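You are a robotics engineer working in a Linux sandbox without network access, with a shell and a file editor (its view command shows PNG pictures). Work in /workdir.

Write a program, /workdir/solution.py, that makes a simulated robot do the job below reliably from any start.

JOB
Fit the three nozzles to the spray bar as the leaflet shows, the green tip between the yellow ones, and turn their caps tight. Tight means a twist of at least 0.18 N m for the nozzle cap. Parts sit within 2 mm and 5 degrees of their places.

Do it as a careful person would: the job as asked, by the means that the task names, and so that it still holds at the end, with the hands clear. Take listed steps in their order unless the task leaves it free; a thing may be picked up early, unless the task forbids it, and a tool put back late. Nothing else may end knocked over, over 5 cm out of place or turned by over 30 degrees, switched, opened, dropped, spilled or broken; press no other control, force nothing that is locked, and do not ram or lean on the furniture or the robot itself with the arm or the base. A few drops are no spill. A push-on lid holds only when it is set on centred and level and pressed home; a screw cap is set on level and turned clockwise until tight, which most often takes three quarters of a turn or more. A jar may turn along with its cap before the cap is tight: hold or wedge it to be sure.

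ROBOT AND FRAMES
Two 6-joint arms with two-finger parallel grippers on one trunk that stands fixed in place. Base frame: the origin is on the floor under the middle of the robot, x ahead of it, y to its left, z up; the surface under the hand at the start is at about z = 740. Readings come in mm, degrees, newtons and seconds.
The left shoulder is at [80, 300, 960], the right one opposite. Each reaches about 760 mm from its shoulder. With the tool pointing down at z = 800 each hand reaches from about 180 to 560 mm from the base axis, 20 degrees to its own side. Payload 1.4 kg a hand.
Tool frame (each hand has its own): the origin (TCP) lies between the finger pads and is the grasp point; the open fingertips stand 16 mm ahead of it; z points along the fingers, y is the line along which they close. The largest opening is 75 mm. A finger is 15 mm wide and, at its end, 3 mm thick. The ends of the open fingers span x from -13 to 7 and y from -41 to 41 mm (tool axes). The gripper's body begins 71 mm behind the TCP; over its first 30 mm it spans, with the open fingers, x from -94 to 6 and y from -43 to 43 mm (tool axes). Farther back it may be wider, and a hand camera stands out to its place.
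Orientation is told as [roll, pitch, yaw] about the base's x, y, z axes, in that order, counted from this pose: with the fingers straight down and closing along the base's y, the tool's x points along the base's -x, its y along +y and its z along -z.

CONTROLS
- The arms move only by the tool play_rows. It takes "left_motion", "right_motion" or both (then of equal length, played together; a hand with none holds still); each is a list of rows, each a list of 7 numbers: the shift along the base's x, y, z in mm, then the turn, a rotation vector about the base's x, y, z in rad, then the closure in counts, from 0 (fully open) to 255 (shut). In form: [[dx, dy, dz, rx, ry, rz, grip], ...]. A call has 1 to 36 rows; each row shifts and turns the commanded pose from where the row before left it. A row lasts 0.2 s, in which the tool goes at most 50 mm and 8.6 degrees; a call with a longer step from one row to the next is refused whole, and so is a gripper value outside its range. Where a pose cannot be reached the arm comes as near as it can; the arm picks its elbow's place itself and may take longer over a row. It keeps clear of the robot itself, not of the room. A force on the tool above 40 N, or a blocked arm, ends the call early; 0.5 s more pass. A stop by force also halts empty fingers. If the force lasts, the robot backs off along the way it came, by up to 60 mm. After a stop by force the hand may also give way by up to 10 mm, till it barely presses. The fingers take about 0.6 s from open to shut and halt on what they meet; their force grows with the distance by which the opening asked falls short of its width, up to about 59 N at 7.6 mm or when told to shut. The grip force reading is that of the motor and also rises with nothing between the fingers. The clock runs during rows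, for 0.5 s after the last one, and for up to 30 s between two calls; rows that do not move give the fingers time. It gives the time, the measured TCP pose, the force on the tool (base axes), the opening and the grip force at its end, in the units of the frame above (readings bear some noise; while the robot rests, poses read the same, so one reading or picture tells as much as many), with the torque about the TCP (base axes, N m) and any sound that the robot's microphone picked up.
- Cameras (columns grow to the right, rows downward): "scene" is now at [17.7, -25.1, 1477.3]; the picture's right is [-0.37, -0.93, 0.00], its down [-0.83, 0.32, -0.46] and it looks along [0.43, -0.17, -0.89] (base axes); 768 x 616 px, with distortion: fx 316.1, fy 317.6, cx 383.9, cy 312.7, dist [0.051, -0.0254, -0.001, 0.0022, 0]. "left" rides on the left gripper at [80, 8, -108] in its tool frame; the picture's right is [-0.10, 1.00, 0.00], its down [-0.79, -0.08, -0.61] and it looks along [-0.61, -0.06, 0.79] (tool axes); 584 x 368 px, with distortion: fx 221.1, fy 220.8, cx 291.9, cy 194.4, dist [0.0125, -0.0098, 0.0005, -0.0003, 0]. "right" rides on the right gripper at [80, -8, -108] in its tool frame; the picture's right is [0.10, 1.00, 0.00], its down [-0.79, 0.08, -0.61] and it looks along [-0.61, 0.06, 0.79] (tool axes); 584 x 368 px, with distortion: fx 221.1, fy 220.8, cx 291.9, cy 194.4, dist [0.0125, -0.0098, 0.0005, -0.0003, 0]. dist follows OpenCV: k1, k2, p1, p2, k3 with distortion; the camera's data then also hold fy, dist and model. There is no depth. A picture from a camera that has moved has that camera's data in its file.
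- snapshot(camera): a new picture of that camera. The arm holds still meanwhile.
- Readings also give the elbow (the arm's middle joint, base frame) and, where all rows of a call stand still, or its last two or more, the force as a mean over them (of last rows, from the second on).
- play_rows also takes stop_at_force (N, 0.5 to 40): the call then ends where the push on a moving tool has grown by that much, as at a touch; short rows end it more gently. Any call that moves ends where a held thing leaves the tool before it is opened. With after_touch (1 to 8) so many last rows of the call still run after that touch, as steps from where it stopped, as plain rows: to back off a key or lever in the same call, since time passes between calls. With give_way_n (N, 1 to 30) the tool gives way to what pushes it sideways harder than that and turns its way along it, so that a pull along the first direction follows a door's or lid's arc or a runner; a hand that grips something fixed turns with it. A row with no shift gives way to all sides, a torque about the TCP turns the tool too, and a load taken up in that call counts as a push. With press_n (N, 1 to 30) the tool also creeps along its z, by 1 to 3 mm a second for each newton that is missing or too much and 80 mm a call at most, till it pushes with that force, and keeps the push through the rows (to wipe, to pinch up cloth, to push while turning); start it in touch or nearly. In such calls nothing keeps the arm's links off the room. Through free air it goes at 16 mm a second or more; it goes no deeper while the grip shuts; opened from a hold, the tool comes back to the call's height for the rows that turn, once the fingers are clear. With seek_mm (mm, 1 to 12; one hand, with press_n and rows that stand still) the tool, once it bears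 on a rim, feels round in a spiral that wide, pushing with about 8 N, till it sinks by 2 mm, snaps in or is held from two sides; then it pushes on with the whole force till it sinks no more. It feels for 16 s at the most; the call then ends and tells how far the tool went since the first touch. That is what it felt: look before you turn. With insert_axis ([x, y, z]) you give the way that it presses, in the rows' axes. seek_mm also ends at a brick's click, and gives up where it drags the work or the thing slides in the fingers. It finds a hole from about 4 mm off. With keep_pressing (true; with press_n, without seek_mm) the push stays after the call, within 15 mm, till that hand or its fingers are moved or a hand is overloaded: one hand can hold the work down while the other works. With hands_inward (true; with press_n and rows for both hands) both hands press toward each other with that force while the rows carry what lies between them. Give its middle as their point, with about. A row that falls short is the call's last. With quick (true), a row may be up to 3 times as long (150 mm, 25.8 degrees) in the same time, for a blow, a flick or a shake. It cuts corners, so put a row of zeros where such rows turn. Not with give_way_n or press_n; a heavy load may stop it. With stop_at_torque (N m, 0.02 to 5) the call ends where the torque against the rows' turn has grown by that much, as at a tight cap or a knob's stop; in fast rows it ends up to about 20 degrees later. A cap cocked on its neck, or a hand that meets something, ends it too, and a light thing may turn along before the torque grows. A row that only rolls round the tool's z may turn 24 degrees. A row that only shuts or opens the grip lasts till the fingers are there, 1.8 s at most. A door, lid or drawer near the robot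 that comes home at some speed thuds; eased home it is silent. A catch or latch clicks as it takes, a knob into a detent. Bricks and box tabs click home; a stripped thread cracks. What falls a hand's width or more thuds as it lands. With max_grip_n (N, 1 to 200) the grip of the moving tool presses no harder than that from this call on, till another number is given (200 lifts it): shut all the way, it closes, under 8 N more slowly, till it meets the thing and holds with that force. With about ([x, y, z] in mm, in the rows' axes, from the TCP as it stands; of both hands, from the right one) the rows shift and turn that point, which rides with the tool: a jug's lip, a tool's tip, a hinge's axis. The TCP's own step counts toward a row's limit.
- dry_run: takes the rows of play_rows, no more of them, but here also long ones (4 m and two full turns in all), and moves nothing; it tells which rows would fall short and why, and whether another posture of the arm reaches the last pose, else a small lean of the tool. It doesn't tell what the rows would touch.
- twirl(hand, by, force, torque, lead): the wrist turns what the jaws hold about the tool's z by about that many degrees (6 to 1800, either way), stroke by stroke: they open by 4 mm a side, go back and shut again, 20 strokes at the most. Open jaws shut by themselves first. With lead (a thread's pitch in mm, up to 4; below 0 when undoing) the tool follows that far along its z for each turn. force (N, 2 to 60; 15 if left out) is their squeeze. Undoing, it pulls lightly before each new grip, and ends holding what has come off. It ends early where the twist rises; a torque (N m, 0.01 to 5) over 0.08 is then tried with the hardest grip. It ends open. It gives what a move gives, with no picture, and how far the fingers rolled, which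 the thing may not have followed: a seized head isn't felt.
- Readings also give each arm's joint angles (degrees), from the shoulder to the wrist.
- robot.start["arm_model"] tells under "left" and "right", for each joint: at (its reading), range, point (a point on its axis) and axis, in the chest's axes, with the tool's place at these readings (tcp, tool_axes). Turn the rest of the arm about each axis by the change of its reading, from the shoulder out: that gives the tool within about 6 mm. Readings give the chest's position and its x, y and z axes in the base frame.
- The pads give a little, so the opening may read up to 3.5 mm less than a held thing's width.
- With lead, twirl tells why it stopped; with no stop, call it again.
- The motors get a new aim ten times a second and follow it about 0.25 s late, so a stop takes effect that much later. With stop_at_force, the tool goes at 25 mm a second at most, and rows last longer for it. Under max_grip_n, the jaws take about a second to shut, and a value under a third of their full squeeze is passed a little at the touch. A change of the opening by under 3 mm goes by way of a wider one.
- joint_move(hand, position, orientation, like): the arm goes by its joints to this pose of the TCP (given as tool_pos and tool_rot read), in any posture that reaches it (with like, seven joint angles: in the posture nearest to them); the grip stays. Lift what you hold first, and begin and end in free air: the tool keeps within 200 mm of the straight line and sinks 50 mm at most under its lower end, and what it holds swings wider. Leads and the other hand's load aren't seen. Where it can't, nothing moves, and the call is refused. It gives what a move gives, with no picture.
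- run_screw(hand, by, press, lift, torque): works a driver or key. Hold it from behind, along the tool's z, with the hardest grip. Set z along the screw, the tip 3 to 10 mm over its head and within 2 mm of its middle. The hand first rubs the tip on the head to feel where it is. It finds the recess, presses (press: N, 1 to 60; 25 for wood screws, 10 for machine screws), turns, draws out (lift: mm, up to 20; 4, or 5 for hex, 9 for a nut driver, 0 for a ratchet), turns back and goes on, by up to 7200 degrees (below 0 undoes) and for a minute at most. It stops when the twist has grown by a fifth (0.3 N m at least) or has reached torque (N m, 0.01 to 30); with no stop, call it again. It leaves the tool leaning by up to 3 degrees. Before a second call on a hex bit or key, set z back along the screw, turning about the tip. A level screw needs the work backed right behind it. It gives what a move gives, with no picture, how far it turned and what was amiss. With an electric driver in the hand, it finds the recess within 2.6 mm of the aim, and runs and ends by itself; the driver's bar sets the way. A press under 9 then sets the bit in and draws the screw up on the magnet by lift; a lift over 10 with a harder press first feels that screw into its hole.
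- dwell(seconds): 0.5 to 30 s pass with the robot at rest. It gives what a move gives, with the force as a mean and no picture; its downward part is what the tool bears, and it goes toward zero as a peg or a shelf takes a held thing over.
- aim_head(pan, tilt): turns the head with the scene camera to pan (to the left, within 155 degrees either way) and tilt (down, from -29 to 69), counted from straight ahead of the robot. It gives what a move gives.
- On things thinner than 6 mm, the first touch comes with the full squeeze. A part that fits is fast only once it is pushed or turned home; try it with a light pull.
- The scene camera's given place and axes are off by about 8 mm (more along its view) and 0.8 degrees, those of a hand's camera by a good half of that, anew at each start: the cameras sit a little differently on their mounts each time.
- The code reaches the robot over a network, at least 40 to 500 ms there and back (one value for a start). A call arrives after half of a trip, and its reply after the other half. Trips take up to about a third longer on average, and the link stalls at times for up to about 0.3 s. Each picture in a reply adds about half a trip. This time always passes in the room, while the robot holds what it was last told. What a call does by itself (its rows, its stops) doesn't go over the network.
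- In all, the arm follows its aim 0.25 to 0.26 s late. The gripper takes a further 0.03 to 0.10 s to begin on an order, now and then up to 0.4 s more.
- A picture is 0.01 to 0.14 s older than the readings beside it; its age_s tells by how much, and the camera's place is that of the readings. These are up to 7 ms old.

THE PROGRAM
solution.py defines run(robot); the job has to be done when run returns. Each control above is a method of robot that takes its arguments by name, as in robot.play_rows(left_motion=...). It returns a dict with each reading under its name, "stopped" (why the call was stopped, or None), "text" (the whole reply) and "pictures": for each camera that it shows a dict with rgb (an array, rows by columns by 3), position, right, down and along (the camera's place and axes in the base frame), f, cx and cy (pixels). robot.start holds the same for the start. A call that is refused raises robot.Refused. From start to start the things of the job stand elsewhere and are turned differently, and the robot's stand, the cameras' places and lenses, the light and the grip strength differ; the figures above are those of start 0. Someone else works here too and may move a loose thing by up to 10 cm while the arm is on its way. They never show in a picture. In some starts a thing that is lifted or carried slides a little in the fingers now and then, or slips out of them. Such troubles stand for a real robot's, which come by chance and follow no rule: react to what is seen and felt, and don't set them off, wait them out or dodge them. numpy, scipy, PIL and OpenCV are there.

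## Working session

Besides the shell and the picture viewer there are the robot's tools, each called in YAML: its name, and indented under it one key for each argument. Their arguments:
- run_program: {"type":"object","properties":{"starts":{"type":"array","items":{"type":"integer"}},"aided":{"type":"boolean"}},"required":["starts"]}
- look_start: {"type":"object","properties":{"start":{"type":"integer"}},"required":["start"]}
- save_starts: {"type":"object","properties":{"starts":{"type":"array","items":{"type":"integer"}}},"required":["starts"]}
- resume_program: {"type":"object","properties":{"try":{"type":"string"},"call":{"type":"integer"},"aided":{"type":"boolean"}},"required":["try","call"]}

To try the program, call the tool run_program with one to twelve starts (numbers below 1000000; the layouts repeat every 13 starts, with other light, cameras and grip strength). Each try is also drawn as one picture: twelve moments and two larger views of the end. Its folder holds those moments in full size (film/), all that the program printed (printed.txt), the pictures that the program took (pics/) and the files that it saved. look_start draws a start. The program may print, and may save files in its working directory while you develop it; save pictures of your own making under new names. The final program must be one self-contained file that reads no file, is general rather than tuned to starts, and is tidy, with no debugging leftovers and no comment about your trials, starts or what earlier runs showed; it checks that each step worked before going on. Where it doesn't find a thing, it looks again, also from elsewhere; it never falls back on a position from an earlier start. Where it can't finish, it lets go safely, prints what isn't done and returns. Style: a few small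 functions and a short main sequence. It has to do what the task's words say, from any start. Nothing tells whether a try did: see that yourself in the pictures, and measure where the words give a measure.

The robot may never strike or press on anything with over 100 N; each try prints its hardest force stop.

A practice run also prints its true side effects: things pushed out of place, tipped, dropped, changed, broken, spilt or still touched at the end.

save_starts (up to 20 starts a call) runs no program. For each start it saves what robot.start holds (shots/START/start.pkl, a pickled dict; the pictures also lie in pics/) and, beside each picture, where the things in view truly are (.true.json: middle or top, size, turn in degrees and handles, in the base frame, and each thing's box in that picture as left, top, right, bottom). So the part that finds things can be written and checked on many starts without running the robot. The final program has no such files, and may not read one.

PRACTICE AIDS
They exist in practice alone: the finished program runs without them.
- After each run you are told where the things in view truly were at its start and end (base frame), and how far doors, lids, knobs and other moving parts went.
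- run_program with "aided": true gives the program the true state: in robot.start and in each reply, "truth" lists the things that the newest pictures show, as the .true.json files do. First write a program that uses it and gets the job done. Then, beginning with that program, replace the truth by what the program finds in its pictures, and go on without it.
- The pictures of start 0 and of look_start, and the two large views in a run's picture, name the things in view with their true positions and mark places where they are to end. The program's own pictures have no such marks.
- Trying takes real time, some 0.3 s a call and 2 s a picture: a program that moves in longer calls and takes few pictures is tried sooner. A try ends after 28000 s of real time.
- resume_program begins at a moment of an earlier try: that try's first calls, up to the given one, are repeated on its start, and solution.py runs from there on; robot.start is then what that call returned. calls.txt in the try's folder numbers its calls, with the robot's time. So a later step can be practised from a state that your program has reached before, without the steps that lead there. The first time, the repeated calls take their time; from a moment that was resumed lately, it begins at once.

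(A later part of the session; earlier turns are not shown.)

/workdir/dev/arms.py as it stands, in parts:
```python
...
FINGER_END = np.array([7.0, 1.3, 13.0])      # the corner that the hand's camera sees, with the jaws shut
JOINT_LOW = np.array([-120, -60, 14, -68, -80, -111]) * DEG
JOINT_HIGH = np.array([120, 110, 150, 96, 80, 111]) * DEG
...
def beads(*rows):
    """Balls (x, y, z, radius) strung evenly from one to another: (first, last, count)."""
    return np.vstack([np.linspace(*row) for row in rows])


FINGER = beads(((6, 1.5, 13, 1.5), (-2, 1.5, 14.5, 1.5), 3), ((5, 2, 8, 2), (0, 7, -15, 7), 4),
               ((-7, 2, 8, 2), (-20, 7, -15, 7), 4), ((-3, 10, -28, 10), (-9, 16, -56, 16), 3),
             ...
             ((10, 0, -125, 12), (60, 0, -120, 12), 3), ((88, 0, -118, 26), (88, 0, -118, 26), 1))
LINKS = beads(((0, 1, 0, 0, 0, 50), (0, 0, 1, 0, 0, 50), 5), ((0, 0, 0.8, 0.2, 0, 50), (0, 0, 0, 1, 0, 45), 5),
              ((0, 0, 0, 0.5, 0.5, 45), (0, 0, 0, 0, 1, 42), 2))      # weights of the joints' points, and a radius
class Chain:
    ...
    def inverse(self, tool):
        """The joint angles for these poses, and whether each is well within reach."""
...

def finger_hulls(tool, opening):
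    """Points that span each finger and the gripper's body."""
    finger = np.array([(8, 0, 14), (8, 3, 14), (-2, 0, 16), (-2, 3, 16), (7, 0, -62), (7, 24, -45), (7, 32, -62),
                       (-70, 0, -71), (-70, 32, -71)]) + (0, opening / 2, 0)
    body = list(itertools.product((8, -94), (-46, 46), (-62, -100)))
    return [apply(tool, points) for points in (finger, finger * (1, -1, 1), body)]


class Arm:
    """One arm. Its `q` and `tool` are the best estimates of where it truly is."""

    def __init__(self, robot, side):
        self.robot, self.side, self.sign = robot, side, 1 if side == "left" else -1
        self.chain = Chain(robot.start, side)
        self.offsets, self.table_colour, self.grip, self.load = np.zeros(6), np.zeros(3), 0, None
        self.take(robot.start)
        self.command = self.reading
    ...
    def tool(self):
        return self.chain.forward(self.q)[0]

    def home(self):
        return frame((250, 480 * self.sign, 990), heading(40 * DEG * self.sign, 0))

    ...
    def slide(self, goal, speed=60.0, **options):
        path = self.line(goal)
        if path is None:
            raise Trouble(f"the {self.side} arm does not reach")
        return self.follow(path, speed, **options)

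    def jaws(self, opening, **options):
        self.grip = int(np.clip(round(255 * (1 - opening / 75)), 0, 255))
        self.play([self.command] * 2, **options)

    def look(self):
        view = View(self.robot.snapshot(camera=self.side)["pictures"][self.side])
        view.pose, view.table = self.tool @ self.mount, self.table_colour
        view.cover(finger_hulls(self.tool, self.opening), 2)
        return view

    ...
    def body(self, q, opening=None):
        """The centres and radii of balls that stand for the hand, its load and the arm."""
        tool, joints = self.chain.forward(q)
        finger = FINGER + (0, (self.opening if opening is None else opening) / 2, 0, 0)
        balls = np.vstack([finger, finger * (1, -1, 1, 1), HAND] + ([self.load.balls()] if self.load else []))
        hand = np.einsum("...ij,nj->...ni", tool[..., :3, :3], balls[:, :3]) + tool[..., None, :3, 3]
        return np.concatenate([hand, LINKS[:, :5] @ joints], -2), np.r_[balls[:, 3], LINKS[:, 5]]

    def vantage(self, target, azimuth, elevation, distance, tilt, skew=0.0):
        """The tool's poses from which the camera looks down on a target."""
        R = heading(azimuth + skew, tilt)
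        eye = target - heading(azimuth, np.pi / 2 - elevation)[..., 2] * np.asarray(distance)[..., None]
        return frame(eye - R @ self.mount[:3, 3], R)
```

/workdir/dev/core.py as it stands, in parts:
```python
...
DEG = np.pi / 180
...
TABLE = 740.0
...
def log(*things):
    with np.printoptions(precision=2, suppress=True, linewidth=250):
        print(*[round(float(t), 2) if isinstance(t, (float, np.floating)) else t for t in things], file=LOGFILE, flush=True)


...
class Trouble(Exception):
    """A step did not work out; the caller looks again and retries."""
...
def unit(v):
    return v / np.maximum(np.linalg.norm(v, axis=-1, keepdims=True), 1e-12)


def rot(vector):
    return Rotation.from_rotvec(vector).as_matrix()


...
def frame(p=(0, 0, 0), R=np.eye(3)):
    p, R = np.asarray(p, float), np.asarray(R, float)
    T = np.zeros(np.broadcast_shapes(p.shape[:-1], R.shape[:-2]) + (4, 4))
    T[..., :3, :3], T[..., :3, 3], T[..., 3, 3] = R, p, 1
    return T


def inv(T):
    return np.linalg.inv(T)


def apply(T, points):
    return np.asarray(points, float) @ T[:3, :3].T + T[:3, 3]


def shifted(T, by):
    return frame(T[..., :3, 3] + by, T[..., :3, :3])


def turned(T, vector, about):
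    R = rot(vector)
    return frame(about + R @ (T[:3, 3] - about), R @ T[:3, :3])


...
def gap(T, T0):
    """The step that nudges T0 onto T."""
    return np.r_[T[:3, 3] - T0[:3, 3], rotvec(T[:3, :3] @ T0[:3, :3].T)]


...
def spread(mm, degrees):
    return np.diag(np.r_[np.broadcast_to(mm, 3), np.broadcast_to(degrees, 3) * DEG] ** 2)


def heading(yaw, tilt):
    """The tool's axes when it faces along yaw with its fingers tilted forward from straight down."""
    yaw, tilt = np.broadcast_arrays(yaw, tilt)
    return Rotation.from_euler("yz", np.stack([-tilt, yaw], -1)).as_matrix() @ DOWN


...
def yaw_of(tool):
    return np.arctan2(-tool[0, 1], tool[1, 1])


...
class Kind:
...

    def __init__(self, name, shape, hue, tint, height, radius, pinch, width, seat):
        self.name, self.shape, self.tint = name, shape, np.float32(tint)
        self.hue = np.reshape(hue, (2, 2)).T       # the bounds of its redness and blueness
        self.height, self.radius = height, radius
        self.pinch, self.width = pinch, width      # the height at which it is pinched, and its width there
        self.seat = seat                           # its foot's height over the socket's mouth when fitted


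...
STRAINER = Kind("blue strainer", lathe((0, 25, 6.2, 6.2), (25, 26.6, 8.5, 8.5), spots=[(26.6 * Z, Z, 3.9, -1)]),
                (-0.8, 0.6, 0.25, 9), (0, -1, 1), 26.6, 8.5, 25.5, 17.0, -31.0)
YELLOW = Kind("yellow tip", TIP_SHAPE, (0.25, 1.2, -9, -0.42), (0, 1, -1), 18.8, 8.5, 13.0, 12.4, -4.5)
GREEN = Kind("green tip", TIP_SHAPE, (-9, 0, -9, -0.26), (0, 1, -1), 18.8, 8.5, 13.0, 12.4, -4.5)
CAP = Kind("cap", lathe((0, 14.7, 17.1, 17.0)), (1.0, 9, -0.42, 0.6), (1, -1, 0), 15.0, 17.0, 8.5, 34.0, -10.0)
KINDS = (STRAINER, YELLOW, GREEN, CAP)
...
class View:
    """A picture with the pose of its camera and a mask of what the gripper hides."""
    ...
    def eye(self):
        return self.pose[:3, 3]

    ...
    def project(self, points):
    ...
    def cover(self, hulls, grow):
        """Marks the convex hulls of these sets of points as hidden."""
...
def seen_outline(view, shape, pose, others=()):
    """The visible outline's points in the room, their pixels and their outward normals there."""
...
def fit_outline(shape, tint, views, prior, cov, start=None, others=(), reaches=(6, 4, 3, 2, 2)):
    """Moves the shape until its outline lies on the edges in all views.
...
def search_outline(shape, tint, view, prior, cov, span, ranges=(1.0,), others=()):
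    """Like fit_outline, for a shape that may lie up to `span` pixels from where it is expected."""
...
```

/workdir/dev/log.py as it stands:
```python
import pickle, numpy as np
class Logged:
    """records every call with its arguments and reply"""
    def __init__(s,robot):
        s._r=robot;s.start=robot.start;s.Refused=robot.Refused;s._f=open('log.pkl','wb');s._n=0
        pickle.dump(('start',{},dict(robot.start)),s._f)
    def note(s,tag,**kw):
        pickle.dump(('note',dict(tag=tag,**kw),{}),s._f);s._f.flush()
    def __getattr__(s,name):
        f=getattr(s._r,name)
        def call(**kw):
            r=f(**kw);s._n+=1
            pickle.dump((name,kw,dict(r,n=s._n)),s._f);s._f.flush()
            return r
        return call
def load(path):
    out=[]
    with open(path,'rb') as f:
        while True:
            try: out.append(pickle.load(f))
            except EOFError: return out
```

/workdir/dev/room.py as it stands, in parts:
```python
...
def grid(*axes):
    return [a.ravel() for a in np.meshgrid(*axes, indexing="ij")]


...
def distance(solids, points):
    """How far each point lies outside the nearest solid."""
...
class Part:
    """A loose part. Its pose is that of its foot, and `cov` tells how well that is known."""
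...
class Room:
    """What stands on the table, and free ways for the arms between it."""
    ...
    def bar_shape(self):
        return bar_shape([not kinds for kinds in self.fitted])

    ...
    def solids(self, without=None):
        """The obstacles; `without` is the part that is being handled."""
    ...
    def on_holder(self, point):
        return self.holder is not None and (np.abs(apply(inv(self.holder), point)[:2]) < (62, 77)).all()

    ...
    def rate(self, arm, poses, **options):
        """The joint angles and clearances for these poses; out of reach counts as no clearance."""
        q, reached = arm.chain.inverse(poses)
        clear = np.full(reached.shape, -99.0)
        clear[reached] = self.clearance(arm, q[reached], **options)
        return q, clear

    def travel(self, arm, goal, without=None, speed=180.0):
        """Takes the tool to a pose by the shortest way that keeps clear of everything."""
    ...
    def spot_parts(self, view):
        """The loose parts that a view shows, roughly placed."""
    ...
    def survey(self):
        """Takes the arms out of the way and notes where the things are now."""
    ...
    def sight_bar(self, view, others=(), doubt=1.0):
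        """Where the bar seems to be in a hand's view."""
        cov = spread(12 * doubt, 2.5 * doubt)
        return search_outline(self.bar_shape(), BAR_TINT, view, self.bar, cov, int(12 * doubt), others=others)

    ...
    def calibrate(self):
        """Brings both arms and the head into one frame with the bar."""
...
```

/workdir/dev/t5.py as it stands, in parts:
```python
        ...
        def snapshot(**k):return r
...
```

View /workdir/z.png

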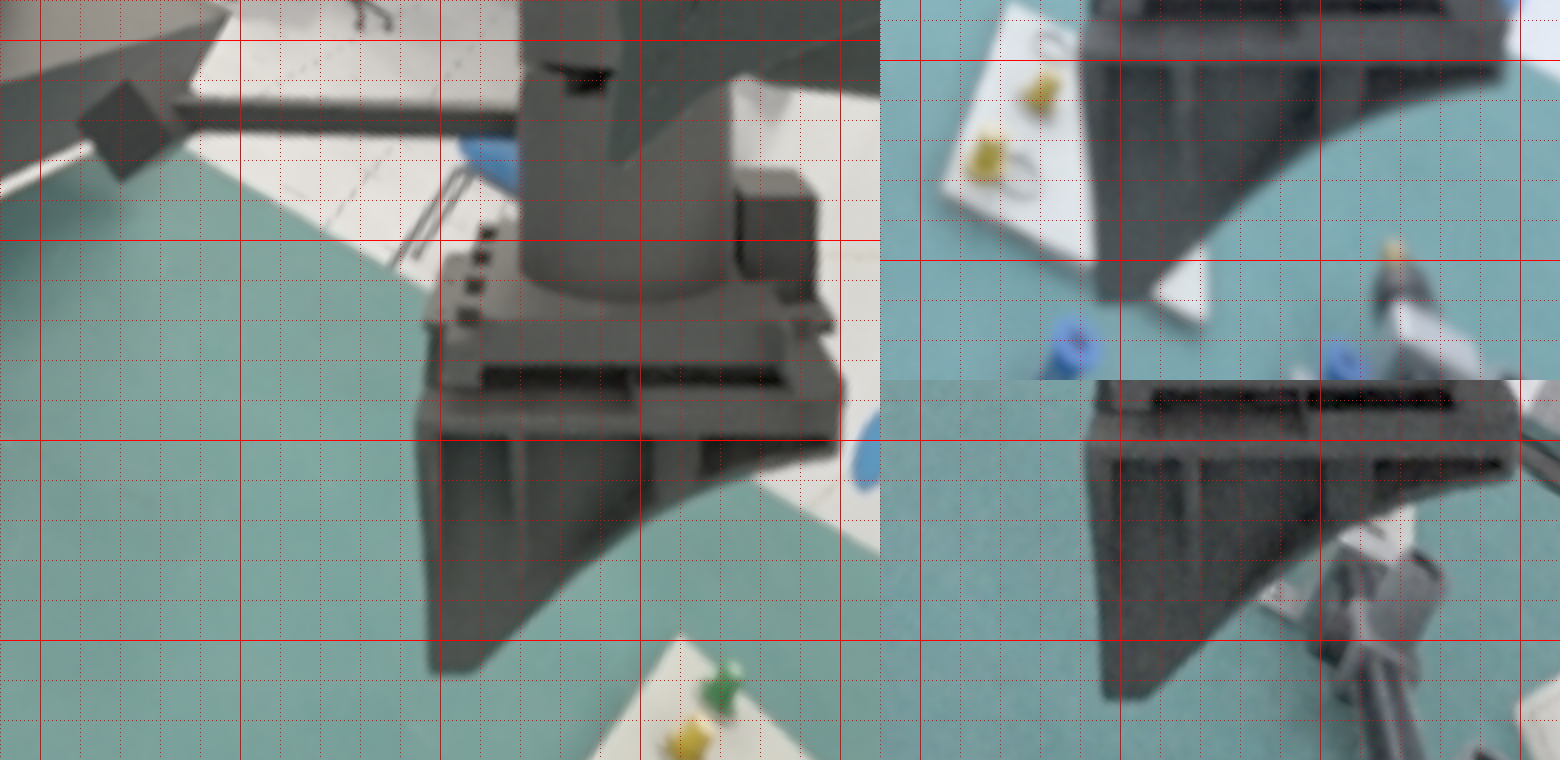

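```bash
cd /workdir/dev && python3 - <<'E'
s=open('arms.py').read()
a=s.index('FINGER = beads');b=s.index('LINKS = beads')
s=s[:a]+'''FINGER = beads(((5.5, 1.5, 11.5, 1.5), (-3.5, 1.5, 11.5, 1.5), 3), ((5, 2, 6, 2), (1, 7, -20, 7), 4),
               ((-3, 11, -33, 11), (-6, 17, -50, 15), 2), ((-8, 2, 6, 2), (-26, 7, -16, 7), 4),
               ((-37, 11, -29, 10), (-70, 14, -46, 12), 3), ((-86, 8, -48, 8), (-86, 24, -50, 8), 2))
HAND = beads(((-9, -28, -75, 17), (-9, 28, -75, 17), 3), ((-79, -28, -75, 17), (-79, 28, -75, 17), 3),
             ((-50, 0, -100, 42), (-44, 0, -166, 42), 3), ((5, 0, -124, 9), (62, 0, -122, 9), 4),
             ((85, 0, -119, 18), (85, 0, -119, 18), 1))
'''+s[b:]
a=s.index('def finger_hulls');b=s.index('class Arm')
s=s[:a]+'''def finger_hulls(tool, opening):
    """Sets of points whose convex hulls make up the fingers and the gripper's body."""
    sections = [[(7.5, 0, 13.5), (7.5, 3, 13.5), (-5.5, 0, 13.5), (-5.5, 3, 13.5)],
                [(8, 0, -15), (8, 13, -15), (-36, 0, -15), (-36, 13, -15)],
                [(8, 0, -44), (8, 26, -44), (-94, 0, -40), (-94, 32, -42)],
                [(8, 0, -62), (8, 32, -62), (-94, 0, -62), (-94, 32, -62)]]
    pieces = [(np.array(a + b) + opening / 2 * Y) * (1, side, 1)
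              for a, b in zip(sections, sections[1:]) for side in (1, -1)]
    pieces.append(list(itertools.product((8, -94), (-46, 46), (-58, -100))))
    return [apply(tool, points) for points in pieces]


'''+s[b:]
s=s.replace('JOINT_LOW =','PAD = np.array([-0.5, 0.0, 6.0])             # the point between the pads at which things are pinched\nJOINT_LOW =',1)
open('arms.py','w').write(s)
s=open('core.py').read()
s=s.replace('26.6, 8.5, 25.5, 17.0','26.6, 8.5, 16.5, 17.0').replace('18.8, 8.5, 13.0, 12.4','18.8, 8.5, 7.0, 12.4').replace('15.0, 17.0, 8.5, 34.0','15.0, 17.0, 3.0, 34.0')
s=s.replace('# the height at which it is pinched, and its width there',"# how far down the fingers reach on it, and its width there")
open('core.py','w').write(s)
E
cat > job.py <<'E'
from room import *


# ---------------------------------------------------------------- finding and picking a part

YAWS = np.arange(-180, 180, 7.5) * DEG


def bearing_to(arm, point):
    return np.arctan2(*(point - arm.chain.base).T[1::-1])


def in_sight(room, eyes, target, without=None):
    """Whether nothing on the table stands between these eyes and the target."""
    points = target + unit(eyes - target)[..., None, :] * np.arange(4, 130, 5)[:, None]
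    return distance(room.solids(without), points).min(-1) > 3


def resting_poses(kind, centre, level):
    """The ways in which a part can rest on a level, with its middle above the given point."""
    ways = [(np.eye(3), kind.height / 2), (rot(np.pi * X), kind.height / 2)]
    ways += [(rot(yaw * Z) @ rot(kind.lying * Y), kind.radius - 1.2 * (kind is not CAP))
             for yaw in np.arange(12) * np.pi / 6]
    return [frame(np.r_[centre[:2], level + height] - kind.height / 2 * R[:, 2], R) for R, height in ways]


def refit(part, view, drift, span=0):
    """Fits a part to a new view; the arm's way there may have been misjudged by `drift`."""
    cov = part.cov + spread(drift, 0.3)
    if span:
        return search_outline(part.kind.shape, part.kind.tint, view, part.pose, cov, span)
    return fit_outline(part.kind.shape, part.kind.tint, [view], part.pose, cov)


def inspect(room, part):
    """Looks at a part from two sides with a hand's camera, to learn where and how it rests."""
    turn, elevation, far, below = grid(np.arange(-60, 61, 15) * DEG, np.array([35, 50, 65]) * DEG,
                                       (175, 215, 265), np.array([16, 28]) * DEG)
    options = []
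    for arm in room.arms:
        poses = arm.vantage(part.centre, bearing_to(arm, part.centre) + turn, elevation, far,
                            52 * DEG + below - elevation)
        eyes = (poses @ arm.mount)[:, :3, 3]
        good = (room.rate(arm, poses, opening=75)[1] > 22) & in_sight(room, eyes, part.centre, part)
        rays, cost = unit(eyes[good] - part.centre), far[good] / 200 + np.abs(turn[good]) / 6
        if good.sum() > 1:
            merit = np.minimum(np.arccos(np.clip(rays @ rays.T, -1, 1)), 0.7) * 3 - cost - cost[:, None]
            pair = np.unravel_index(merit.argmax(), merit.shape)
            options.append((merit.max() - np.linalg.norm(part.centre - arm.chain.base) / 300, arm,
                            poses[good][list(pair)]))
    if not options:
        raise Trouble(f"no hand can look at the {part.kind.name}")
    _, arm, poses = max(options, key=lambda option: option[0])
    arm.jaws(75)
    kind, views, rays, centre = part.kind, [], [], part.centre
    for pose in poses:
        room.travel(arm, pose)
        views.append(arm.look())
        near = [seen.centre for seen in room.spot_parts(views[-1]) if seen.kind is kind]
        found = min(near, key=lambda seen: np.linalg.norm(seen - centre), default=np.inf)
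        if np.linalg.norm(found - centre) > 28:
            raise Trouble(f"the {kind.name} is no longer where it was")
        centre = found
    level = TABLE + 8 * room.on_holder(centre)
    best = -1.0, None
    for pose in resting_poses(kind, centre, level):
        guess, score = Part(kind, pose, spread((6, 6, 4), 6 if abs(pose[2, 2]) > 0.9 else (5, 5, 15))), 0.0
        for view in views[::-1] + views[1:]:
            fit = refit(guess, view, 1.2, span=9)
            guess, score = Part(kind, fit.pose, fit.cov), score + fit.share / 3
        log("  hyp", pose[:3, 2], score, guess.pose[:3, 2], guess.centre)
        best = max(best, (score + 0.05 * (pose[2, 2] > 0.9), guess), key=lambda pair: pair[0])
    if best[0] < 0.45:
        raise Trouble(f"the {kind.name} does not show clearly")
    part.pose, part.cov = best[1].pose, best[1].cov
    return arm


def grasp_poses(part, yaw, tilt):
    """The tool's poses that pinch a part."""
    R = heading(yaw, tilt)
    droop = -(R @ (np.array([(7, 0, 13), (-5, 0, 13)]) - PAD).T)[..., 2, :].min(-1)
    point = apply(part.pose, (part.kind.pinch + 9.5) * Z) if part.kind is STRAINER else part.centre
    height = part.pose[2, 3] + part.kind.pinch + droop
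    return frame(point * (1, 1, 0) + height[..., None] * Z - R @ PAD, R)


def pick(room, arm, part, yaw, tilt):
    """Closes in on a part under the eye of the hand's camera, pinches it and lifts it."""
    kind = part.kind
    room.travel(arm, shifted(grasp_poses(part, yaw, tilt), 45 * Z))
    arm.jaws(kind.width + 22)
    for height, drift in ((22, 2.0), (8, 0.6), (0, 0.5), (0, 0.4), (0, 0.3), (0, 0.3), (0, 0.3)):
        fit = refit(part, arm.look(), drift, span=12 if drift > 1 else 0)
        if fit.share < 0.4:
            raise Trouble(f"the {kind.name} is no longer where it was")
        part.pose, part.cov = fit.pose, fit.cov
        goal = shifted(grasp_poses(part, yaw, tilt), height * Z)
        miss = gap(goal, arm.tool)[:3] @ rot(yaw * Z)
        log("  pick", height, fit.share, miss, part.centre, part.pose[:3, 2], np.sqrt(np.diag(part.cov)[:3]))
        if height == 0 and (np.abs(miss) < (1.5, 0.7, 1.0)).all():
            break
        arm.slide(goal, 40)
    arm.jaws(0, max_grip_n=25)
    arm.load = Part(kind, inv(arm.tool) @ part.pose, None)
    log("  width", arm.opening, arm.reply[arm.side + "_grip_force"], arm.load.pose[:3, 3])
    arm.load.pose[1, 3] = 0
    room.parts.remove(part)
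    arm.slide(shifted(arm.tool, 40 * Z), 60)


# ---------------------------------------------------------------- fitting a part

def holding_poses(arm, place, yaws):
    """The tool's poses that bring its load upright to a place, facing these ways."""
    hold = inv(arm.load.pose)
    return frame(place, rot((np.asarray(yaws)[..., None] - yaw_of(hold)) * Z)) @ hold


def watch_pose(room, arm, work, target):
    """Where the other hand's camera sees the target from the side, while this hand is at `work`."""
    other, q = room.other(arm), arm.chain.inverse(work)[0]
    turn, elevation, far, below, skew = grid(np.arange(45, 136, 15) * DEG, np.array([15, 25]) * DEG,
                                             (180, 220, 260, 310, 370), np.array([8, 22]) * DEG,
                                             np.array([-30, 0, 30]) * DEG)
    poses = other.vantage(target, yaw_of(work) + arm.sign * turn, elevation, far, 52 * DEG + below - elevation, skew)
    clear = room.rate(other, poses, other_at=q)[1]
    cost = far / 200 / np.sin(turn) + 0.2 * np.abs(skew) + 0.3 * ((skew == 0) & (below < 0.2)) + 9 * (clear < 25)
    cost += 9 * ~in_sight(room, (poses @ other.mount)[:, :3, 3], target + 12 * Z)
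    return cost.min(), poses[cost.argmin()]


def measure(room, arm, index, cov):
    """Where the load is, counted from a socket, by both hands' cameras."""
    views, held = [], arm.tool @ arm.load.pose
    for viewer in (arm, room.other(arm)):
        view = viewer.look()
        view.cover(finger_hulls(arm.tool, arm.opening), 2)
        fit = room.sight_bar(view, [(arm.load.kind.shape, held)])
        if viewer is arm:
            to_bar = room.bar @ inv(fit.pose)
        log("   bar", viewer.side, fit.share, fit.met, gap(fit.pose, room.bar)[:3], np.sqrt(np.diag(fit.cov)[:3]))
        view.pose = room.bar @ inv(fit.pose) @ view.pose
        views.append(view)
    kind = arm.load.kind
    fit = fit_outline(kind.shape, kind.tint, views, to_bar @ held, cov, others=[(room.bar_shape(), room.bar)])
    room.robot.note("measure", views=[(v.pose, v.hidden) for v in views], pose=fit.pose, bar=room.bar, kind=kind.name)
    arm.load.pose = inv(to_bar @ arm.tool) @ fit.pose
    seen = inv(room.socket(index)) @ fit.pose
    log("   load", fit.share, fit.met, seen[:3, 3], seen[:2, 2] / DEG, "hold", arm.load.pose[:3, 3], np.sqrt(np.diag(fit.cov)[:3]))
    return seen, inv(to_bar) @ room.socket(index)
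E
python3 - <<'E'
s=open('/workdir/dev/core.py').read()
s=s.replace('height, radius, pinch, width, seat):','height, radius, lying, pinch, width, seat):').replace('self.height, self.radius = height, radius','self.height, self.radius = height, radius\n        self.lying = lying * DEG                   # how far its axis is from upright when it lies')
s=s.replace('26.6, 8.5, 16.5','26.6, 8.5, 84, 16.5').replace('18.8, 8.5, 7.0','18.8, 8.5, 102, 7.0').replace('15.0, 17.0, 3.0','15.0, 17.0, 90, 3.0')
open('/workdir/dev/core.py','w').write(s)
E
cat > exp.py <<'E'
from job import *
from log import Logged
import pickle,os
def begin(robot):
    robot=Logged(robot);room=Room(robot);room.survey();room.calibrate();room.survey();return robot,room
def truth(robot,near,cam='scene'):
    T=robot.snapshot(camera=cam).get('truth') or []
    return [(t['name'],t['centre'],t['tilt'],t['yaw']) for t in T if np.linalg.norm(np.array(t['centre'][:2])-near[:2])<25 and 'holder' not in t['name']]
def state(arm,tag=''):
    r=arm.reply;s=arm.side
    log('    ',tag,'tcp',arm.tool[:3,3],'cmd-read',gap(arm.command,arm.reading)[:3],'F',r[s+'_contact_force'],'M',r[s+'_moment'],'w',arm.opening,r['stopped'],[l for l in r['text'].split('\n') if not l.startswith(('left_','right_','time_s','chest','head'))])
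def fetch(room,arm,kind,near,tilt=35):
    part=min([p for p in room.parts if p.kind is kind],key=lambda p:np.linalg.norm(p.centre[:2]-near))
    a=inspect(room,part);log('inspected',a.side,part.centre,part.pose[:3,2])
    if a is not arm:room.travel(a,a.home())
    q,clear=room.rate(arm,grasp_poses(part,YAWS,tilt*DEG),opening=kind.width+22,without=part)
    yaw=YAWS[(np.minimum(clear,2.5)-np.abs(YAWS-bearing_to(arm,part.centre))).argmax()]
    pick(room,arm,part,yaw,tilt*DEG)
def hover(room,arm,index,height,yaws=YAWS):
    place=apply(room.socket(index),height*Z)
    poses=holding_poses(arm,place,yaws);clear=room.rate(arm,poses)[1]
    opts=[(watch_pose(room,arm,p,place-10*Z),p,y) for p,c,y in zip(poses,clear,yaws) if c>0]
    (cost,watch),work,yaw=min(opts,key=lambda o:o[0][0]+.5*abs(o[2]-bearing_to(arm,place)))
    log('hover',yaw/DEG,cost,watch[:3,3])
    room.travel(arm,shifted(work,10*Z));o=room.other(arm);o.jaws(0);room.travel(o,watch);arm.slide(work,30)
    return yaw
def servo(room,arm,index,yaw,height,tol=.4,n=6,off=(0,0)):
    cov=spread(3,4)
    for k in range(n):
        seen,socket=measure(room,arm,index,cov)
        if np.linalg.norm(seen[:2,3]-off)<tol and abs(seen[2,3]-height)<1.2 and np.linalg.norm(seen[:2,2])<1.5*DEG:break
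        if k<n-1:arm.slide(holding_poses(arm,apply(socket,np.r_[off,height]),yaw),30)
    return seen,socket
E
cat > /workdir/solution.py <<'E'
import sys;sys.path.insert(0,'/workdir/dev')
from exp import *
def run(robot):
    robot,room=begin(robot);L,R=room.arms
    for kind,near,h in ((STRAINER,(437,244),-15),(YELLOW,(375,170),-6)):
        fetch(room,L,kind,near)
        yaw=hover(room,L,0,6)
        seen,socket=servo(room,L,0,yaw,4)
        log(truth(robot,room.socket(0)[:3,3],'left'))
        L.slide(holding_poses(L,apply(socket,h*Z),yaw),15);state(L,'down')
        measure(room,L,0,spread(3,4));log(truth(robot,room.socket(0)[:3,3],'left'))
        L.jaws(30);L.load=None;log(truth(robot,room.socket(0)[:3,3],'left'));R.look()
        L.slide(shifted(L.tool,40*Z));L.look();R.look();room.fitted[0].append(kind)
        room.survey()
E
cat > show.py <<'E'
# usage: show.py run first count  -> overlays of the measure notes
from job import *
from log import load
import sys
L=load(f'../runs/{sys.argv[1]}/log.pkl');K={k.name:k for k in KINDS};ims=[];last=[]
for n,k,r in L:
    if n=='snapshot' and k['camera']!='scene':last.append(r['pictures'][k['camera']])
    if n=='note' and k['tag']=='measure':
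        for pic,(pose,hid) in zip(last[-2:],k['views']):
            v=View(pic);v.pose=pose;v.hidden=hid;S=5
            im=cv2.resize(v.rgb.astype(np.uint8),None,fx=S,fy=S,interpolation=cv2.INTER_CUBIC);im=(255*(im/255.)**.7).astype(np.uint8)
            for sh,T,o,c in ((K[k['kind']].shape,k['pose'],[(bar_shape(),k['bar'])],(255,255,255)),(bar_shape(),k['bar'],[],(255,0,0))):
                for p in (seen_outline(v,sh,T,o)[1]+.5)*S:cv2.circle(im,tuple(p.astype(int)),1,c,-1)
            c=(v.project(k['pose'][:3,3])*S).astype(int);im=np.pad(im,((200,200),(200,200),(0,0)))
            ims.append(im[c[1]+20:c[1]+380,c[0]+50:c[0]+350][::-1,::-1])
sel=[int(a) for a in sys.argv[2:]];ims=[ims[2*i+j] for i in sel for j in (0,1)]
while len(ims)%6:ims.append(0*ims[0])
cv2.imwrite('../z.png',np.vstack([np.hstack(ims[i:i+6]) for i in range(0,len(ims),6)])[...,::-1])
E
```

```text
(no output)
```

run_program:
  starts: [23]
  aided: true

```text
start 23: the program ran to its end; ended at 199 s after 160 calls; force stops 0; side effects: none; picture: runs/009_start23/film.png
truly, at the start (base frame, mm): blue strainer middle [437.0, 244.0, 753.0], turned 50.0 degrees; yellow nozzle tip middle [493.0, 358.0, 757.0], turned -92.0 degrees; blue strainer middle [468.0, 72.0, 753.0], turned 12.0 degrees; green nozzle tip middle [519.0, 463.0, 747.0], turned -36.0 degrees; blue strainer middle [501.0, 130.0, 753.0], turned 17.0 degrees; yellow nozzle tip middle [375.0, 170.0, 749.0], turned 60.0 degrees; nozzle cap middle [417.0, -171.0, 748.0], turned 51.0 degrees; nozzle cap middle [465.0, -353.0, 748.0], turned 67.0 degrees; nozzle cap middle [637.0, -306.0, 748.0], turned 26.0 degrees; nozzle parts holder middle [525.0, 357.0, 749.0], turned -92.0 degrees
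truly, at the end (base frame, mm): yellow nozzle tip middle [493.0, 358.0, 757.0], turned -92.0 degrees; blue strainer middle [468.0, 72.0, 753.0], turned 12.0 degrees; green nozzle tip middle [519.0, 463.0, 747.0], turned -36.0 degrees; blue strainer middle [501.0, 130.0, 753.0], turned 17.0 degrees; yellow nozzle tip middle [540.0, 110.0, 829.0], turned 59.0 degrees; nozzle cap middle [417.0, -171.0, 748.0], turned 51.0 degrees; nozzle cap middle [465.0, -353.0, 748.0], turned 67.0 degrees; nozzle cap middle [637.0, -306.0, 748.0], turned 26.0 degrees; nozzle parts holder middle [525.0, 357.0, 749.0], turned -92.0 degrees
```

```bash
cd /workdir && grep -v '^sight' runs/009_*/dev.txt
```

```text
misfit [0.77 1.01 1.28 0.72 1.06 0.51] [538.66 -14.21 827.  ]
  hyp [0. 0. 1.] 0.91 [-0.01  0.    1.  ] [440.68 233.25 753.16]
  hyp [ 0. -0. -1.] 0.46 [ 0.03  0.03 -1.  ] [442.54 231.74 753.93]
  hyp [0.99 0.   0.1 ] 0.26 [0.99 0.15 0.08] [439.65 234.35 748.96]
  hyp [0.86 0.5  0.1 ] 0.29 [ 0.92  0.38 -0.02] [438.79 232.17 751.57]
  hyp [0.5  0.86 0.1 ] 0.22 [ 0.54  0.84 -0.04] [438.91 225.89 756.05]
  hyp [0.   0.99 0.1 ] 0.23 [0.2  0.98 0.02] [441.24 224.87 758.89]
  hyp [-0.5   0.86  0.1 ] 0.28 [-0.65  0.75  0.11] [447.23 229.39 753.19]
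  hyp [-0.86  0.5   0.1 ] 0.29 [-0.79  0.61  0.01] [447.27 231.4  750.98]
  hyp [-0.99  0.    0.1 ] 0.18 [-0.97 -0.08  0.23] [441.19 234.89 750.66]
  hyp [-0.86 -0.5   0.1 ] 0.19 [-0.87 -0.42  0.24] [438.66 232.36 756.65]
  hyp [-0.5  -0.86  0.1 ] 0.25 [-0.54 -0.84  0.04] [444.49 240.94 757.3 ]
  hyp [-0.   -0.99  0.1 ] 0.25 [-0.05 -0.99  0.16] [441.05 240.09 758.56]
  hyp [ 0.5  -0.86  0.1 ] 0.25 [ 0.63 -0.77  0.1 ] [443.6  240.23 754.73]
  hyp [ 0.86 -0.5   0.1 ] 0.45 [ 0.91 -0.41  0.11] [436.08 234.66 757.69]
inspected left [440.68 233.25 753.16] [-0.01  0.    1.  ]
  pick 22 0.98 [  3.24  -1.2  -22.49] [443.88 231.98 751.57] [-0.02 -0.    1.  ] [1.02 0.23 0.81]
  pick 8 0.99 [  0.92  -0.41 -14.05] [444.94 231.79 751.3 ] [-0.02 -0.    1.  ] [0.78 0.18 0.5 ]
  pick 0 0.99 [ 0.48 -0.51 -8.24] [445.28 231.23 751.13] [-0.03 -0.    1.  ] [0.67 0.16 0.36]
  pick 0 0.98 [-0.15 -0.44  0.21] [445.44 231.15 751.29] [-0.03 -0.    1.  ] [0.6  0.15 0.29]
  width 15.7 21.4 [14.13 -0.15 26.96]
hover -22.5 1.24 [455.79   5.51 894.28]
   bar left 0.9 290.17 [-0.55 -1.   -1.48] [0.2  0.17 0.18]
   bar right 0.88 72.5 [-1.81  0.04  0.35] [0.21 0.87 0.48]
   load 0.73 66.79 [-1.38  2.09 12.47] [-6.07  2.3 ] hold [15.54  0.31 23.8 ] [0.27 0.21 0.17]
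   bar left 0.88 279.24 [-0.88 -1.38 -1.13] [0.19 0.17 0.19]
   bar right 0.91 61.77 [-1.91  0.18  0.2 ] [0.21 0.91 0.5 ]
   load 0.75 69.87 [-0.99  1.42  2.25] [-0.04  1.03] hold [15.37  0.18 24.11] [0.26 0.2  0.19]
   bar left 0.88 279.39 [-0.64 -1.05 -1.15] [0.18 0.17 0.18]
   bar right 0.89 56.97 [-1.84  0.48 -0.05] [0.25 0.99 0.55]
   load 0.74 69.57 [-1.86 -0.08  2.5 ] [0.06 0.3 ] hold [15.38  0.2  24.  ] [0.26 0.2  0.17]
   bar left 0.86 272.27 [ 0.03 -0.89 -0.62] [0.19 0.17 0.19]
   bar right 0.91 61.0 [-1.86 -0.04  0.27] [0.24 0.89 0.49]
   load 0.73 69.43 [-0.7   0.11  3.87] [0.06 0.29] hold [15.37  0.17 24.06] [0.25 0.19 0.17]
   bar left 0.89 281.24 [-0.26 -0.91 -0.66] [0.18 0.16 0.19]
   bar right 0.91 60.91 [-1.92 -0.28  0.36] [0.24 0.92 0.51]
   load 0.73 69.61 [ 2.88 -1.04  4.76] [-0.83  0.36] hold [15.23  0.16 24.31] [0.26 0.19 0.17]
   bar left 0.87 277.0 [-0.52 -0.65 -0.76] [0.19 0.17 0.19]
   bar right 0.92 61.0 [-2.03 -0.39  0.34] [0.24 0.88 0.49]
   load 0.77 69.82 [-0.73  0.61  3.99] [-0.63  0.07] hold [15.4   0.18 23.82] [0.24 0.19 0.18]
[('blue strainer', [540.0, 110.0, 841.0], 9, 35.0)]
     down tcp [545.98  93.04 843.39] cmd-read [ -3.48   0.43 -11.39] F [0.0, -0.3, 3.6] M [0.02, 0.04, -0.02] w 15.7 None ["left joints allow a turn about the tool's z of: [120.0, -120.0]"]
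   bar left 0.87 269.17 [-0.12 -0.53 -1.14] [0.17 0.16 0.17]
   bar right 0.88 50.0 [-1.93 -0.39  0.2 ] [0.25 1.04 0.57]
   load 0.59 17.06 [  1.7   -0.72 -11.38] [ 0.08 -0.37] hold [15.55  0.02 24.27] [2.31 1.4  1.29]
[('blue strainer', [542.0, 109.0, 826.0], 9, 35.0)]
[('blue strainer', [540.0, 110.0, 806.0], 0, 38.0)]
  hyp [0. 0. 1.] 0.98 [-0.03  0.01  1.  ] [377.42 159.21 750.26]
  hyp [ 0. -0. -1.] 0.64 [ 0.11  0.01 -0.99] [373.55 158.85 749.29]
  hyp [ 0.98  0.   -0.21] 0.74 [ 0.85  0.06 -0.52] [382.48 159.47 741.27]
  hyp [ 0.85  0.49 -0.21] 0.73 [ 0.85  0.09 -0.52] [382.44 159.61 741.35]
  hyp [ 0.49  0.85 -0.21] 0.34 [ 0.36  0.91 -0.21] [374.01 156.86 745.06]
  hyp [ 0.    0.98 -0.21] 0.34 [ 0.31  0.93 -0.18] [373.41 156.85 746.94]
  hyp [-0.49  0.85 -0.21] 0.36 [-0.49  0.85 -0.21] [376.6  157.94 747.71]
  hyp [-0.85  0.49 -0.21] 0.35 [-0.91  0.38 -0.17] [373.11 160.95 751.64]
  hyp [-0.98  0.   -0.21] 0.34 [-0.99  0.05 -0.14] [369.14 159.34 744.32]
  hyp [-0.85 -0.49 -0.21] 0.35 [-0.83 -0.44 -0.34] [377.93 159.61 744.89]
  hyp [-0.49 -0.85 -0.21] 0.31 [-0.5  -0.82 -0.28] [375.97 161.38 745.52]
  hyp [-0.   -0.98 -0.21] 0.31 [-0.44 -0.87 -0.24] [377.01 160.75 744.7 ]
  hyp [ 0.49 -0.85 -0.21] 0.41 [ 0.5  -0.82 -0.26] [370.74 160.87 752.72]
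  hyp [ 0.85 -0.49 -0.21] 0.53 [ 0.94 -0.22 -0.24] [376.22 160.63 749.52]
inspected left [377.42 159.21 750.26] [-0.03  0.01  1.  ]
  pick 22 0.92 [  1.11  -1.11 -21.54] [378.19 158.95 750.18] [-0.04  0.01  1.  ] [1.25 0.61 1.16]
  pick 8 0.93 [  1.28  -1.12 -14.9 ] [378.71 158.84 749.65] [-0.04  0.02  1.  ] [1.11 0.54 0.84]
  pick 0 0.87 [ 1.16 -1.09 -9.22] [378.61 157.9  749.28] [-0.04  0.02  1.  ] [1.02 0.5  0.65]
  pick 0 0.82 [ 0.82 -1.03 -0.24] [378.62 157.26 749.09] [-0.05  0.02  1.  ] [0.94 0.47 0.53]
  pick 0 0.83 [0.98 0.89 0.39] [378.95 157.36 749.04] [-0.05  0.02  1.  ] [0.88 0.42 0.48]
  pick 0 0.84 [0.76 1.   0.15] [379.71 158.45 749.02] [-0.05  0.02  1.  ] [0.82 0.39 0.45]
  pick 0 0.91 [ 1.24  0.46 -0.  ] [380.08 158.48 748.75] [-0.05  0.03  1.  ] [0.78 0.38 0.43]
  width 11.1 23.5 [ 8.39  0.39 20.95]
hover -22.5 1.2 [561.73 -13.14 894.28]
   bar left 0.92 273.61 [ 0.79  1.31 -1.51] [0.19 0.17 0.18]
   bar right 0.76 90.67 [ 0.75  2.06 -0.87] [0.8  0.87 0.56]
   load 0.85 56.0 [-2.02 -2.03  8.62] [ 0.09 -1.43] hold [ 9.04  0.3  19.02] [0.2  0.23 0.16]
   bar left 0.92 273.76 [ 0.97  1.   -0.71] [0.19 0.17 0.17]
   bar right 0.78 86.8 [ 0.94  2.27 -0.96] [0.81 0.88 0.57]
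   load 0.88 59.0 [ 0.08 -0.75  4.69] [-1.34 -1.41] hold [ 8.87  0.34 18.98] [0.2  0.23 0.18]
   bar left 0.91 271.49 [ 0.94  0.87 -1.23] [0.2  0.18 0.18]
   bar right 0.77 85.0 [ 1.2   2.54 -1.32] [0.85 0.92 0.6 ]
   load 0.82 56.0 [-2.33  0.51  3.75] [-0.64 -0.85] hold [ 8.92  0.39 18.99] [0.2  0.23 0.17]
   bar left 0.93 273.4 [ 0.77  0.96 -1.  ] [0.19 0.17 0.17]
   bar right 0.78 86.51 [ 0.76  2.03 -1.08] [0.85 0.92 0.6 ]
   load 0.89 59.0 [-1.22 -0.54  3.71] [-0.14 -1.32] hold [ 9.08  0.51 18.81] [0.2  0.24 0.16]
   bar left 0.91 268.98 [ 1.14  1.04 -0.8 ] [0.2  0.18 0.18]
   bar right 0.76 83.11 [ 0.96  2.18 -1.13] [0.88 0.95 0.61]
   load 0.86 60.0 [-1.25 -0.38  1.69] [0.69 0.97] hold [ 9.01  0.35 18.94] [0.18 0.21 0.14]
   bar left 0.94 274.44 [-0.35 -1.21 -0.74] [0.2  0.19 0.18]
   bar right 0.78 86.3 [ 0.74  2.   -1.  ] [0.83 0.89 0.58]
   load 0.86 59.0 [-0.03  2.25  3.21] [-0.11 -1.19] hold [ 9.17  0.43 18.78] [0.21 0.24 0.16]
[('blue strainer', [540.0, 110.0, 806.0], 0, 38.0), ('yellow nozzle tip', [541.0, 112.0, 836.0], 4, 57.0)]
     down tcp [541.08  98.11 846.88] cmd-read [ -2.87  -0.12 -12.8 ] F [-3.2, 0.9, 3.5] M [0.03, -0.11, 0.04] w 11.1 None ["left joints allow a turn about the tool's z of: [120.0, -120.0]"]
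   bar left 0.92 269.53 [ 1.07  0.37 -1.48] [0.19 0.18 0.17]
   bar right 0.75 83.0 [ 1.07  2.16 -1.24] [0.84 0.91 0.59]
   load 0.68 19.0 [ 0.9  -0.33  0.62] [ 0.05 -1.09] hold [ 8.8   0.19 18.84] [0.22 0.3  0.42]
[('blue strainer', [540.0, 110.0, 806.0], 0, 38.0), ('yellow nozzle tip', [541.0, 110.0, 833.0], 4, 57.0)]
[('blue strainer', [540.0, 110.0, 806.0], 0, 38.0), ('yellow nozzle tip', [540.0, 110.0, 829.0], 0, 59.0)]
```

```bash
cd /workdir/dev && python3 show.py 009_start23 0 1 5 6 7 12 13
```

```text
(no output)
```

View /workdir/z.png

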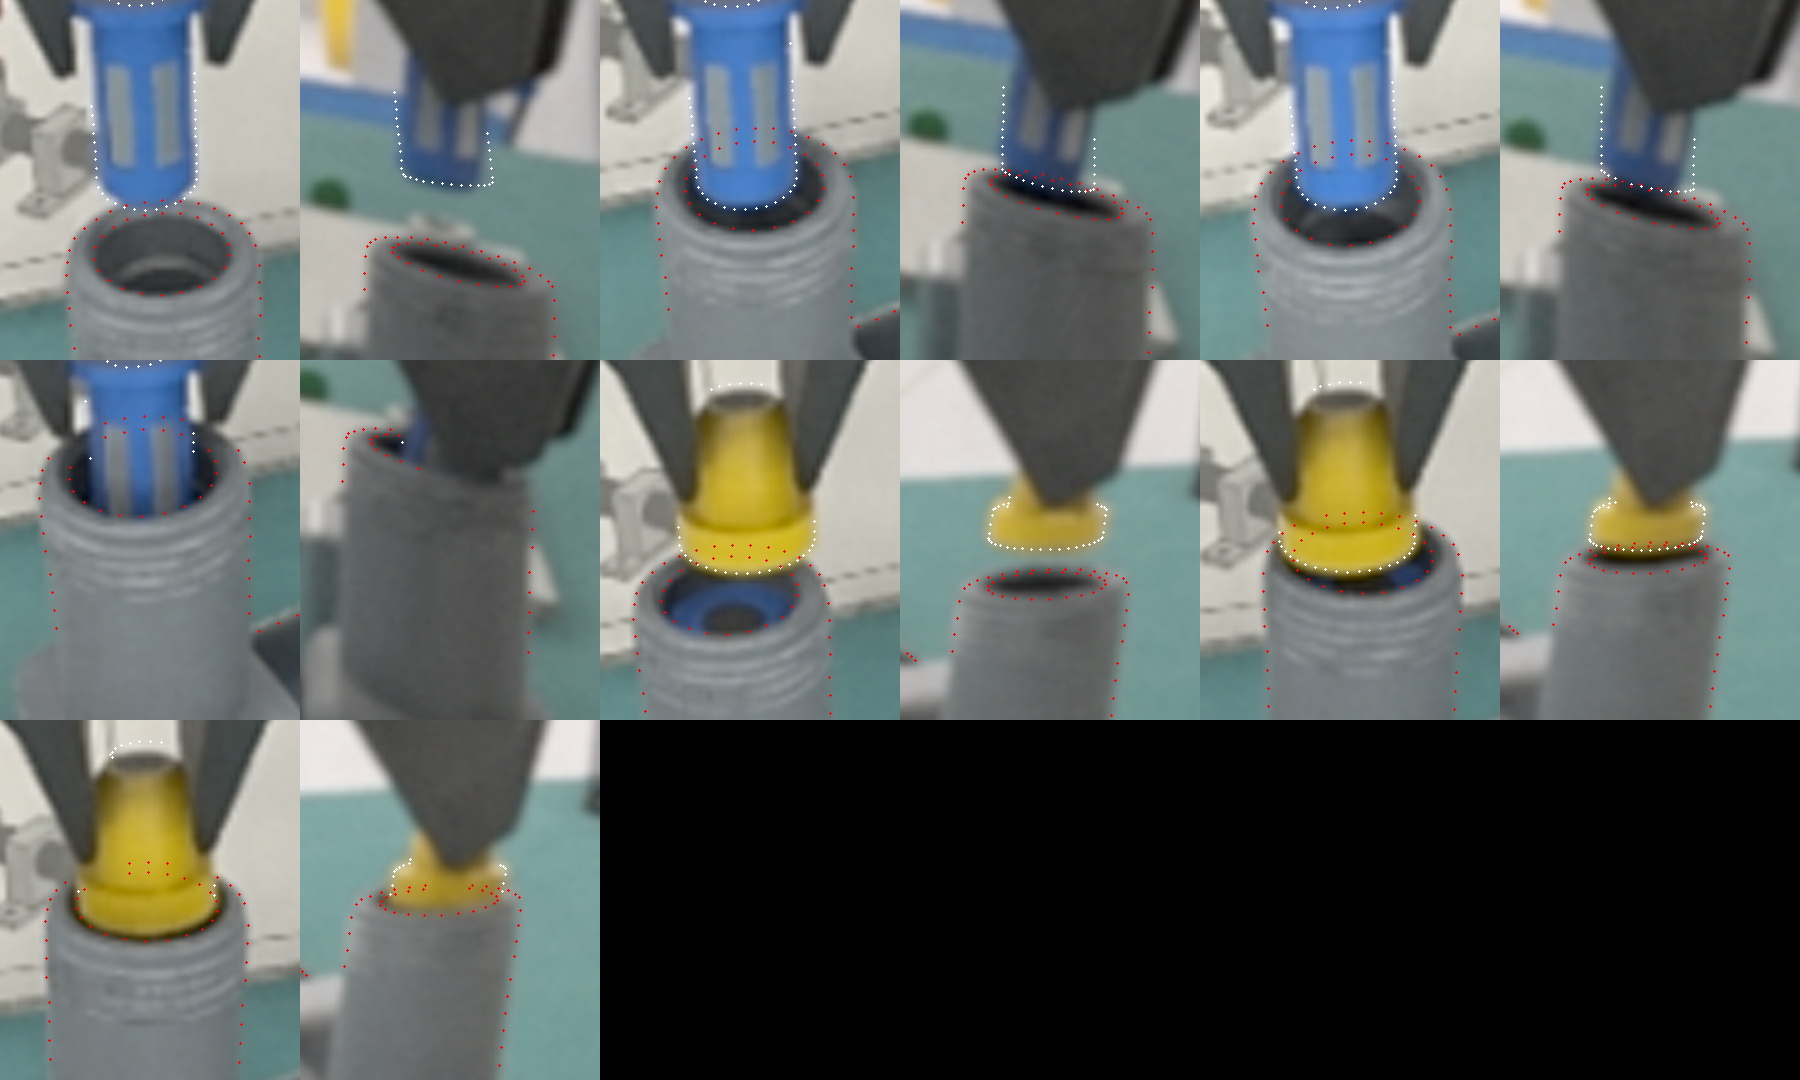

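```bash
cd /workdir/dev && cat >> exp.py <<'E'
def save(room,name):
    r=room.robot;room.robot=None
    for a in room.arms:a.robot=None
    K=list(KINDS)
    pickle.dump((room,K),open(f'/workdir/dev/ck_{name}.pkl','wb'));print('checkpoint',name,'call',r._n,os.getcwd())
    room.robot=r
    for a in room.arms:a.robot=r
def restore(robot,name):
    room,K=pickle.load(open(f'/workdir/dev/ck_{name}.pkl','rb'));robot=Logged(robot);room.robot=robot
    m=lambda k:KINDS[[id(x) for x in K].index(id(k))]
    for p in room.parts+[a.load for a in room.arms if a.load]:p.kind=m(p.kind)
    room.fitted=[[m(k) for k in f] for f in room.fitted]
    for a in room.arms:a.robot=robot
    return robot,room
E
cat > /workdir/solution.py <<'E'
import sys;sys.path.insert(0,'/workdir/dev')
from exp import *
def run(robot):
    robot,room=begin(robot);L,R=room.arms
    for kind,near,h in ((STRAINER,(437,244),-15),(YELLOW,(375,170),-7)):
        fetch(room,L,kind,near)
        yaw=hover(room,L,0,6)
        seen,socket=servo(room,L,0,yaw,4,tol=1.0,n=5)
        L.slide(holding_poses(L,apply(socket,h*Z),yaw),15);state(L,'down')
        log(truth(robot,room.socket(0)[:3,3],'left'))
        L.jaws(30);L.load=None;log(truth(robot,room.socket(0)[:3,3],'left'));R.look()
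        L.slide(shifted(L.tool,40*Z));room.fitted[0].append(kind)
        room.survey()
    fetch(room,L,CAP,(417,-171),38)
    room.fitted[0].pop()
    yaw=hover(room,L,0,16,np.array([15,22])*DEG)
    seen,socket=servo(room,L,0,yaw,4,tol=.7,n=6);L.jaws(0)
    save(room,'cap');S=room.socket(0)[:3,3]
    log(truth(robot,S,'left'))
    L.slide(holding_poses(L,apply(socket,-10*Z),yaw),15);state(L,'down');measure(room,L,0,spread(3,4))
    log(truth(robot,S,'left'))
    L.slide(shifted(L.tool,-8*Z),15);state(L,'down');measure(room,L,0,spread(3,4))
    log(truth(robot,S,'left'))
    room.travel(R,R.home())
    for k in range(4):
        L.slide(turned(shifted(L.tool,-3*Z),-20*DEG*Z,socket[:3,3]),60,stop_at_torque=.4);state(L,'turn');log(truth(robot,S,'left'))
    L.jaws(55);log(truth(robot,S,'left'))
E
```

```text
(no output)
```

run_program:
  starts: [23]
  aided: true

```text
start 23: the program ran to its end; ended at 262 s after 213 calls; force stops 0; side effects: none; picture: runs/010_start23/film.png
truly, at the start (base frame, mm): blue strainer middle [437.0, 244.0, 753.0], turned 50.0 degrees; yellow nozzle tip middle [493.0, 358.0, 757.0], turned -92.0 degrees; blue strainer middle [468.0, 72.0, 753.0], turned 12.0 degrees; green nozzle tip middle [519.0, 463.0, 747.0], turned -36.0 degrees; blue strainer middle [501.0, 130.0, 753.0], turned 17.0 degrees; yellow nozzle tip middle [375.0, 170.0, 749.0], turned 60.0 degrees; nozzle cap middle [417.0, -171.0, 748.0], turned 51.0 degrees; nozzle cap middle [465.0, -353.0, 748.0], turned 67.0 degrees; nozzle cap middle [637.0, -306.0, 748.0], turned 26.0 degrees; nozzle parts holder middle [525.0, 357.0, 749.0], turned -92.0 degrees
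truly, at the end (base frame, mm): yellow nozzle tip middle [493.0, 358.0, 757.0], turned -92.0 degrees; blue strainer middle [468.0, 72.0, 753.0], turned 12.0 degrees; blue strainer middle [501.0, 130.0, 753.0], turned 17.0 degrees; yellow nozzle tip middle [540.0, 110.0, 829.0], turned 62.0 degrees; nozzle cap middle [540.0, 110.0, 827.0], turned 41.0 degrees; nozzle cap middle [465.0, -353.0, 748.0], turned 67.0 degrees; nozzle cap middle [637.0, -306.0, 748.0], turned 26.0 degrees; spray bar leaflet middle [717.0, -19.0, 873.0], turned -101.0 degrees; nozzle parts holder middle [525.0, 357.0, 749.0], turned -92.0 degrees
checkpoint cap call 193 /workdir/runs/010_start23
```

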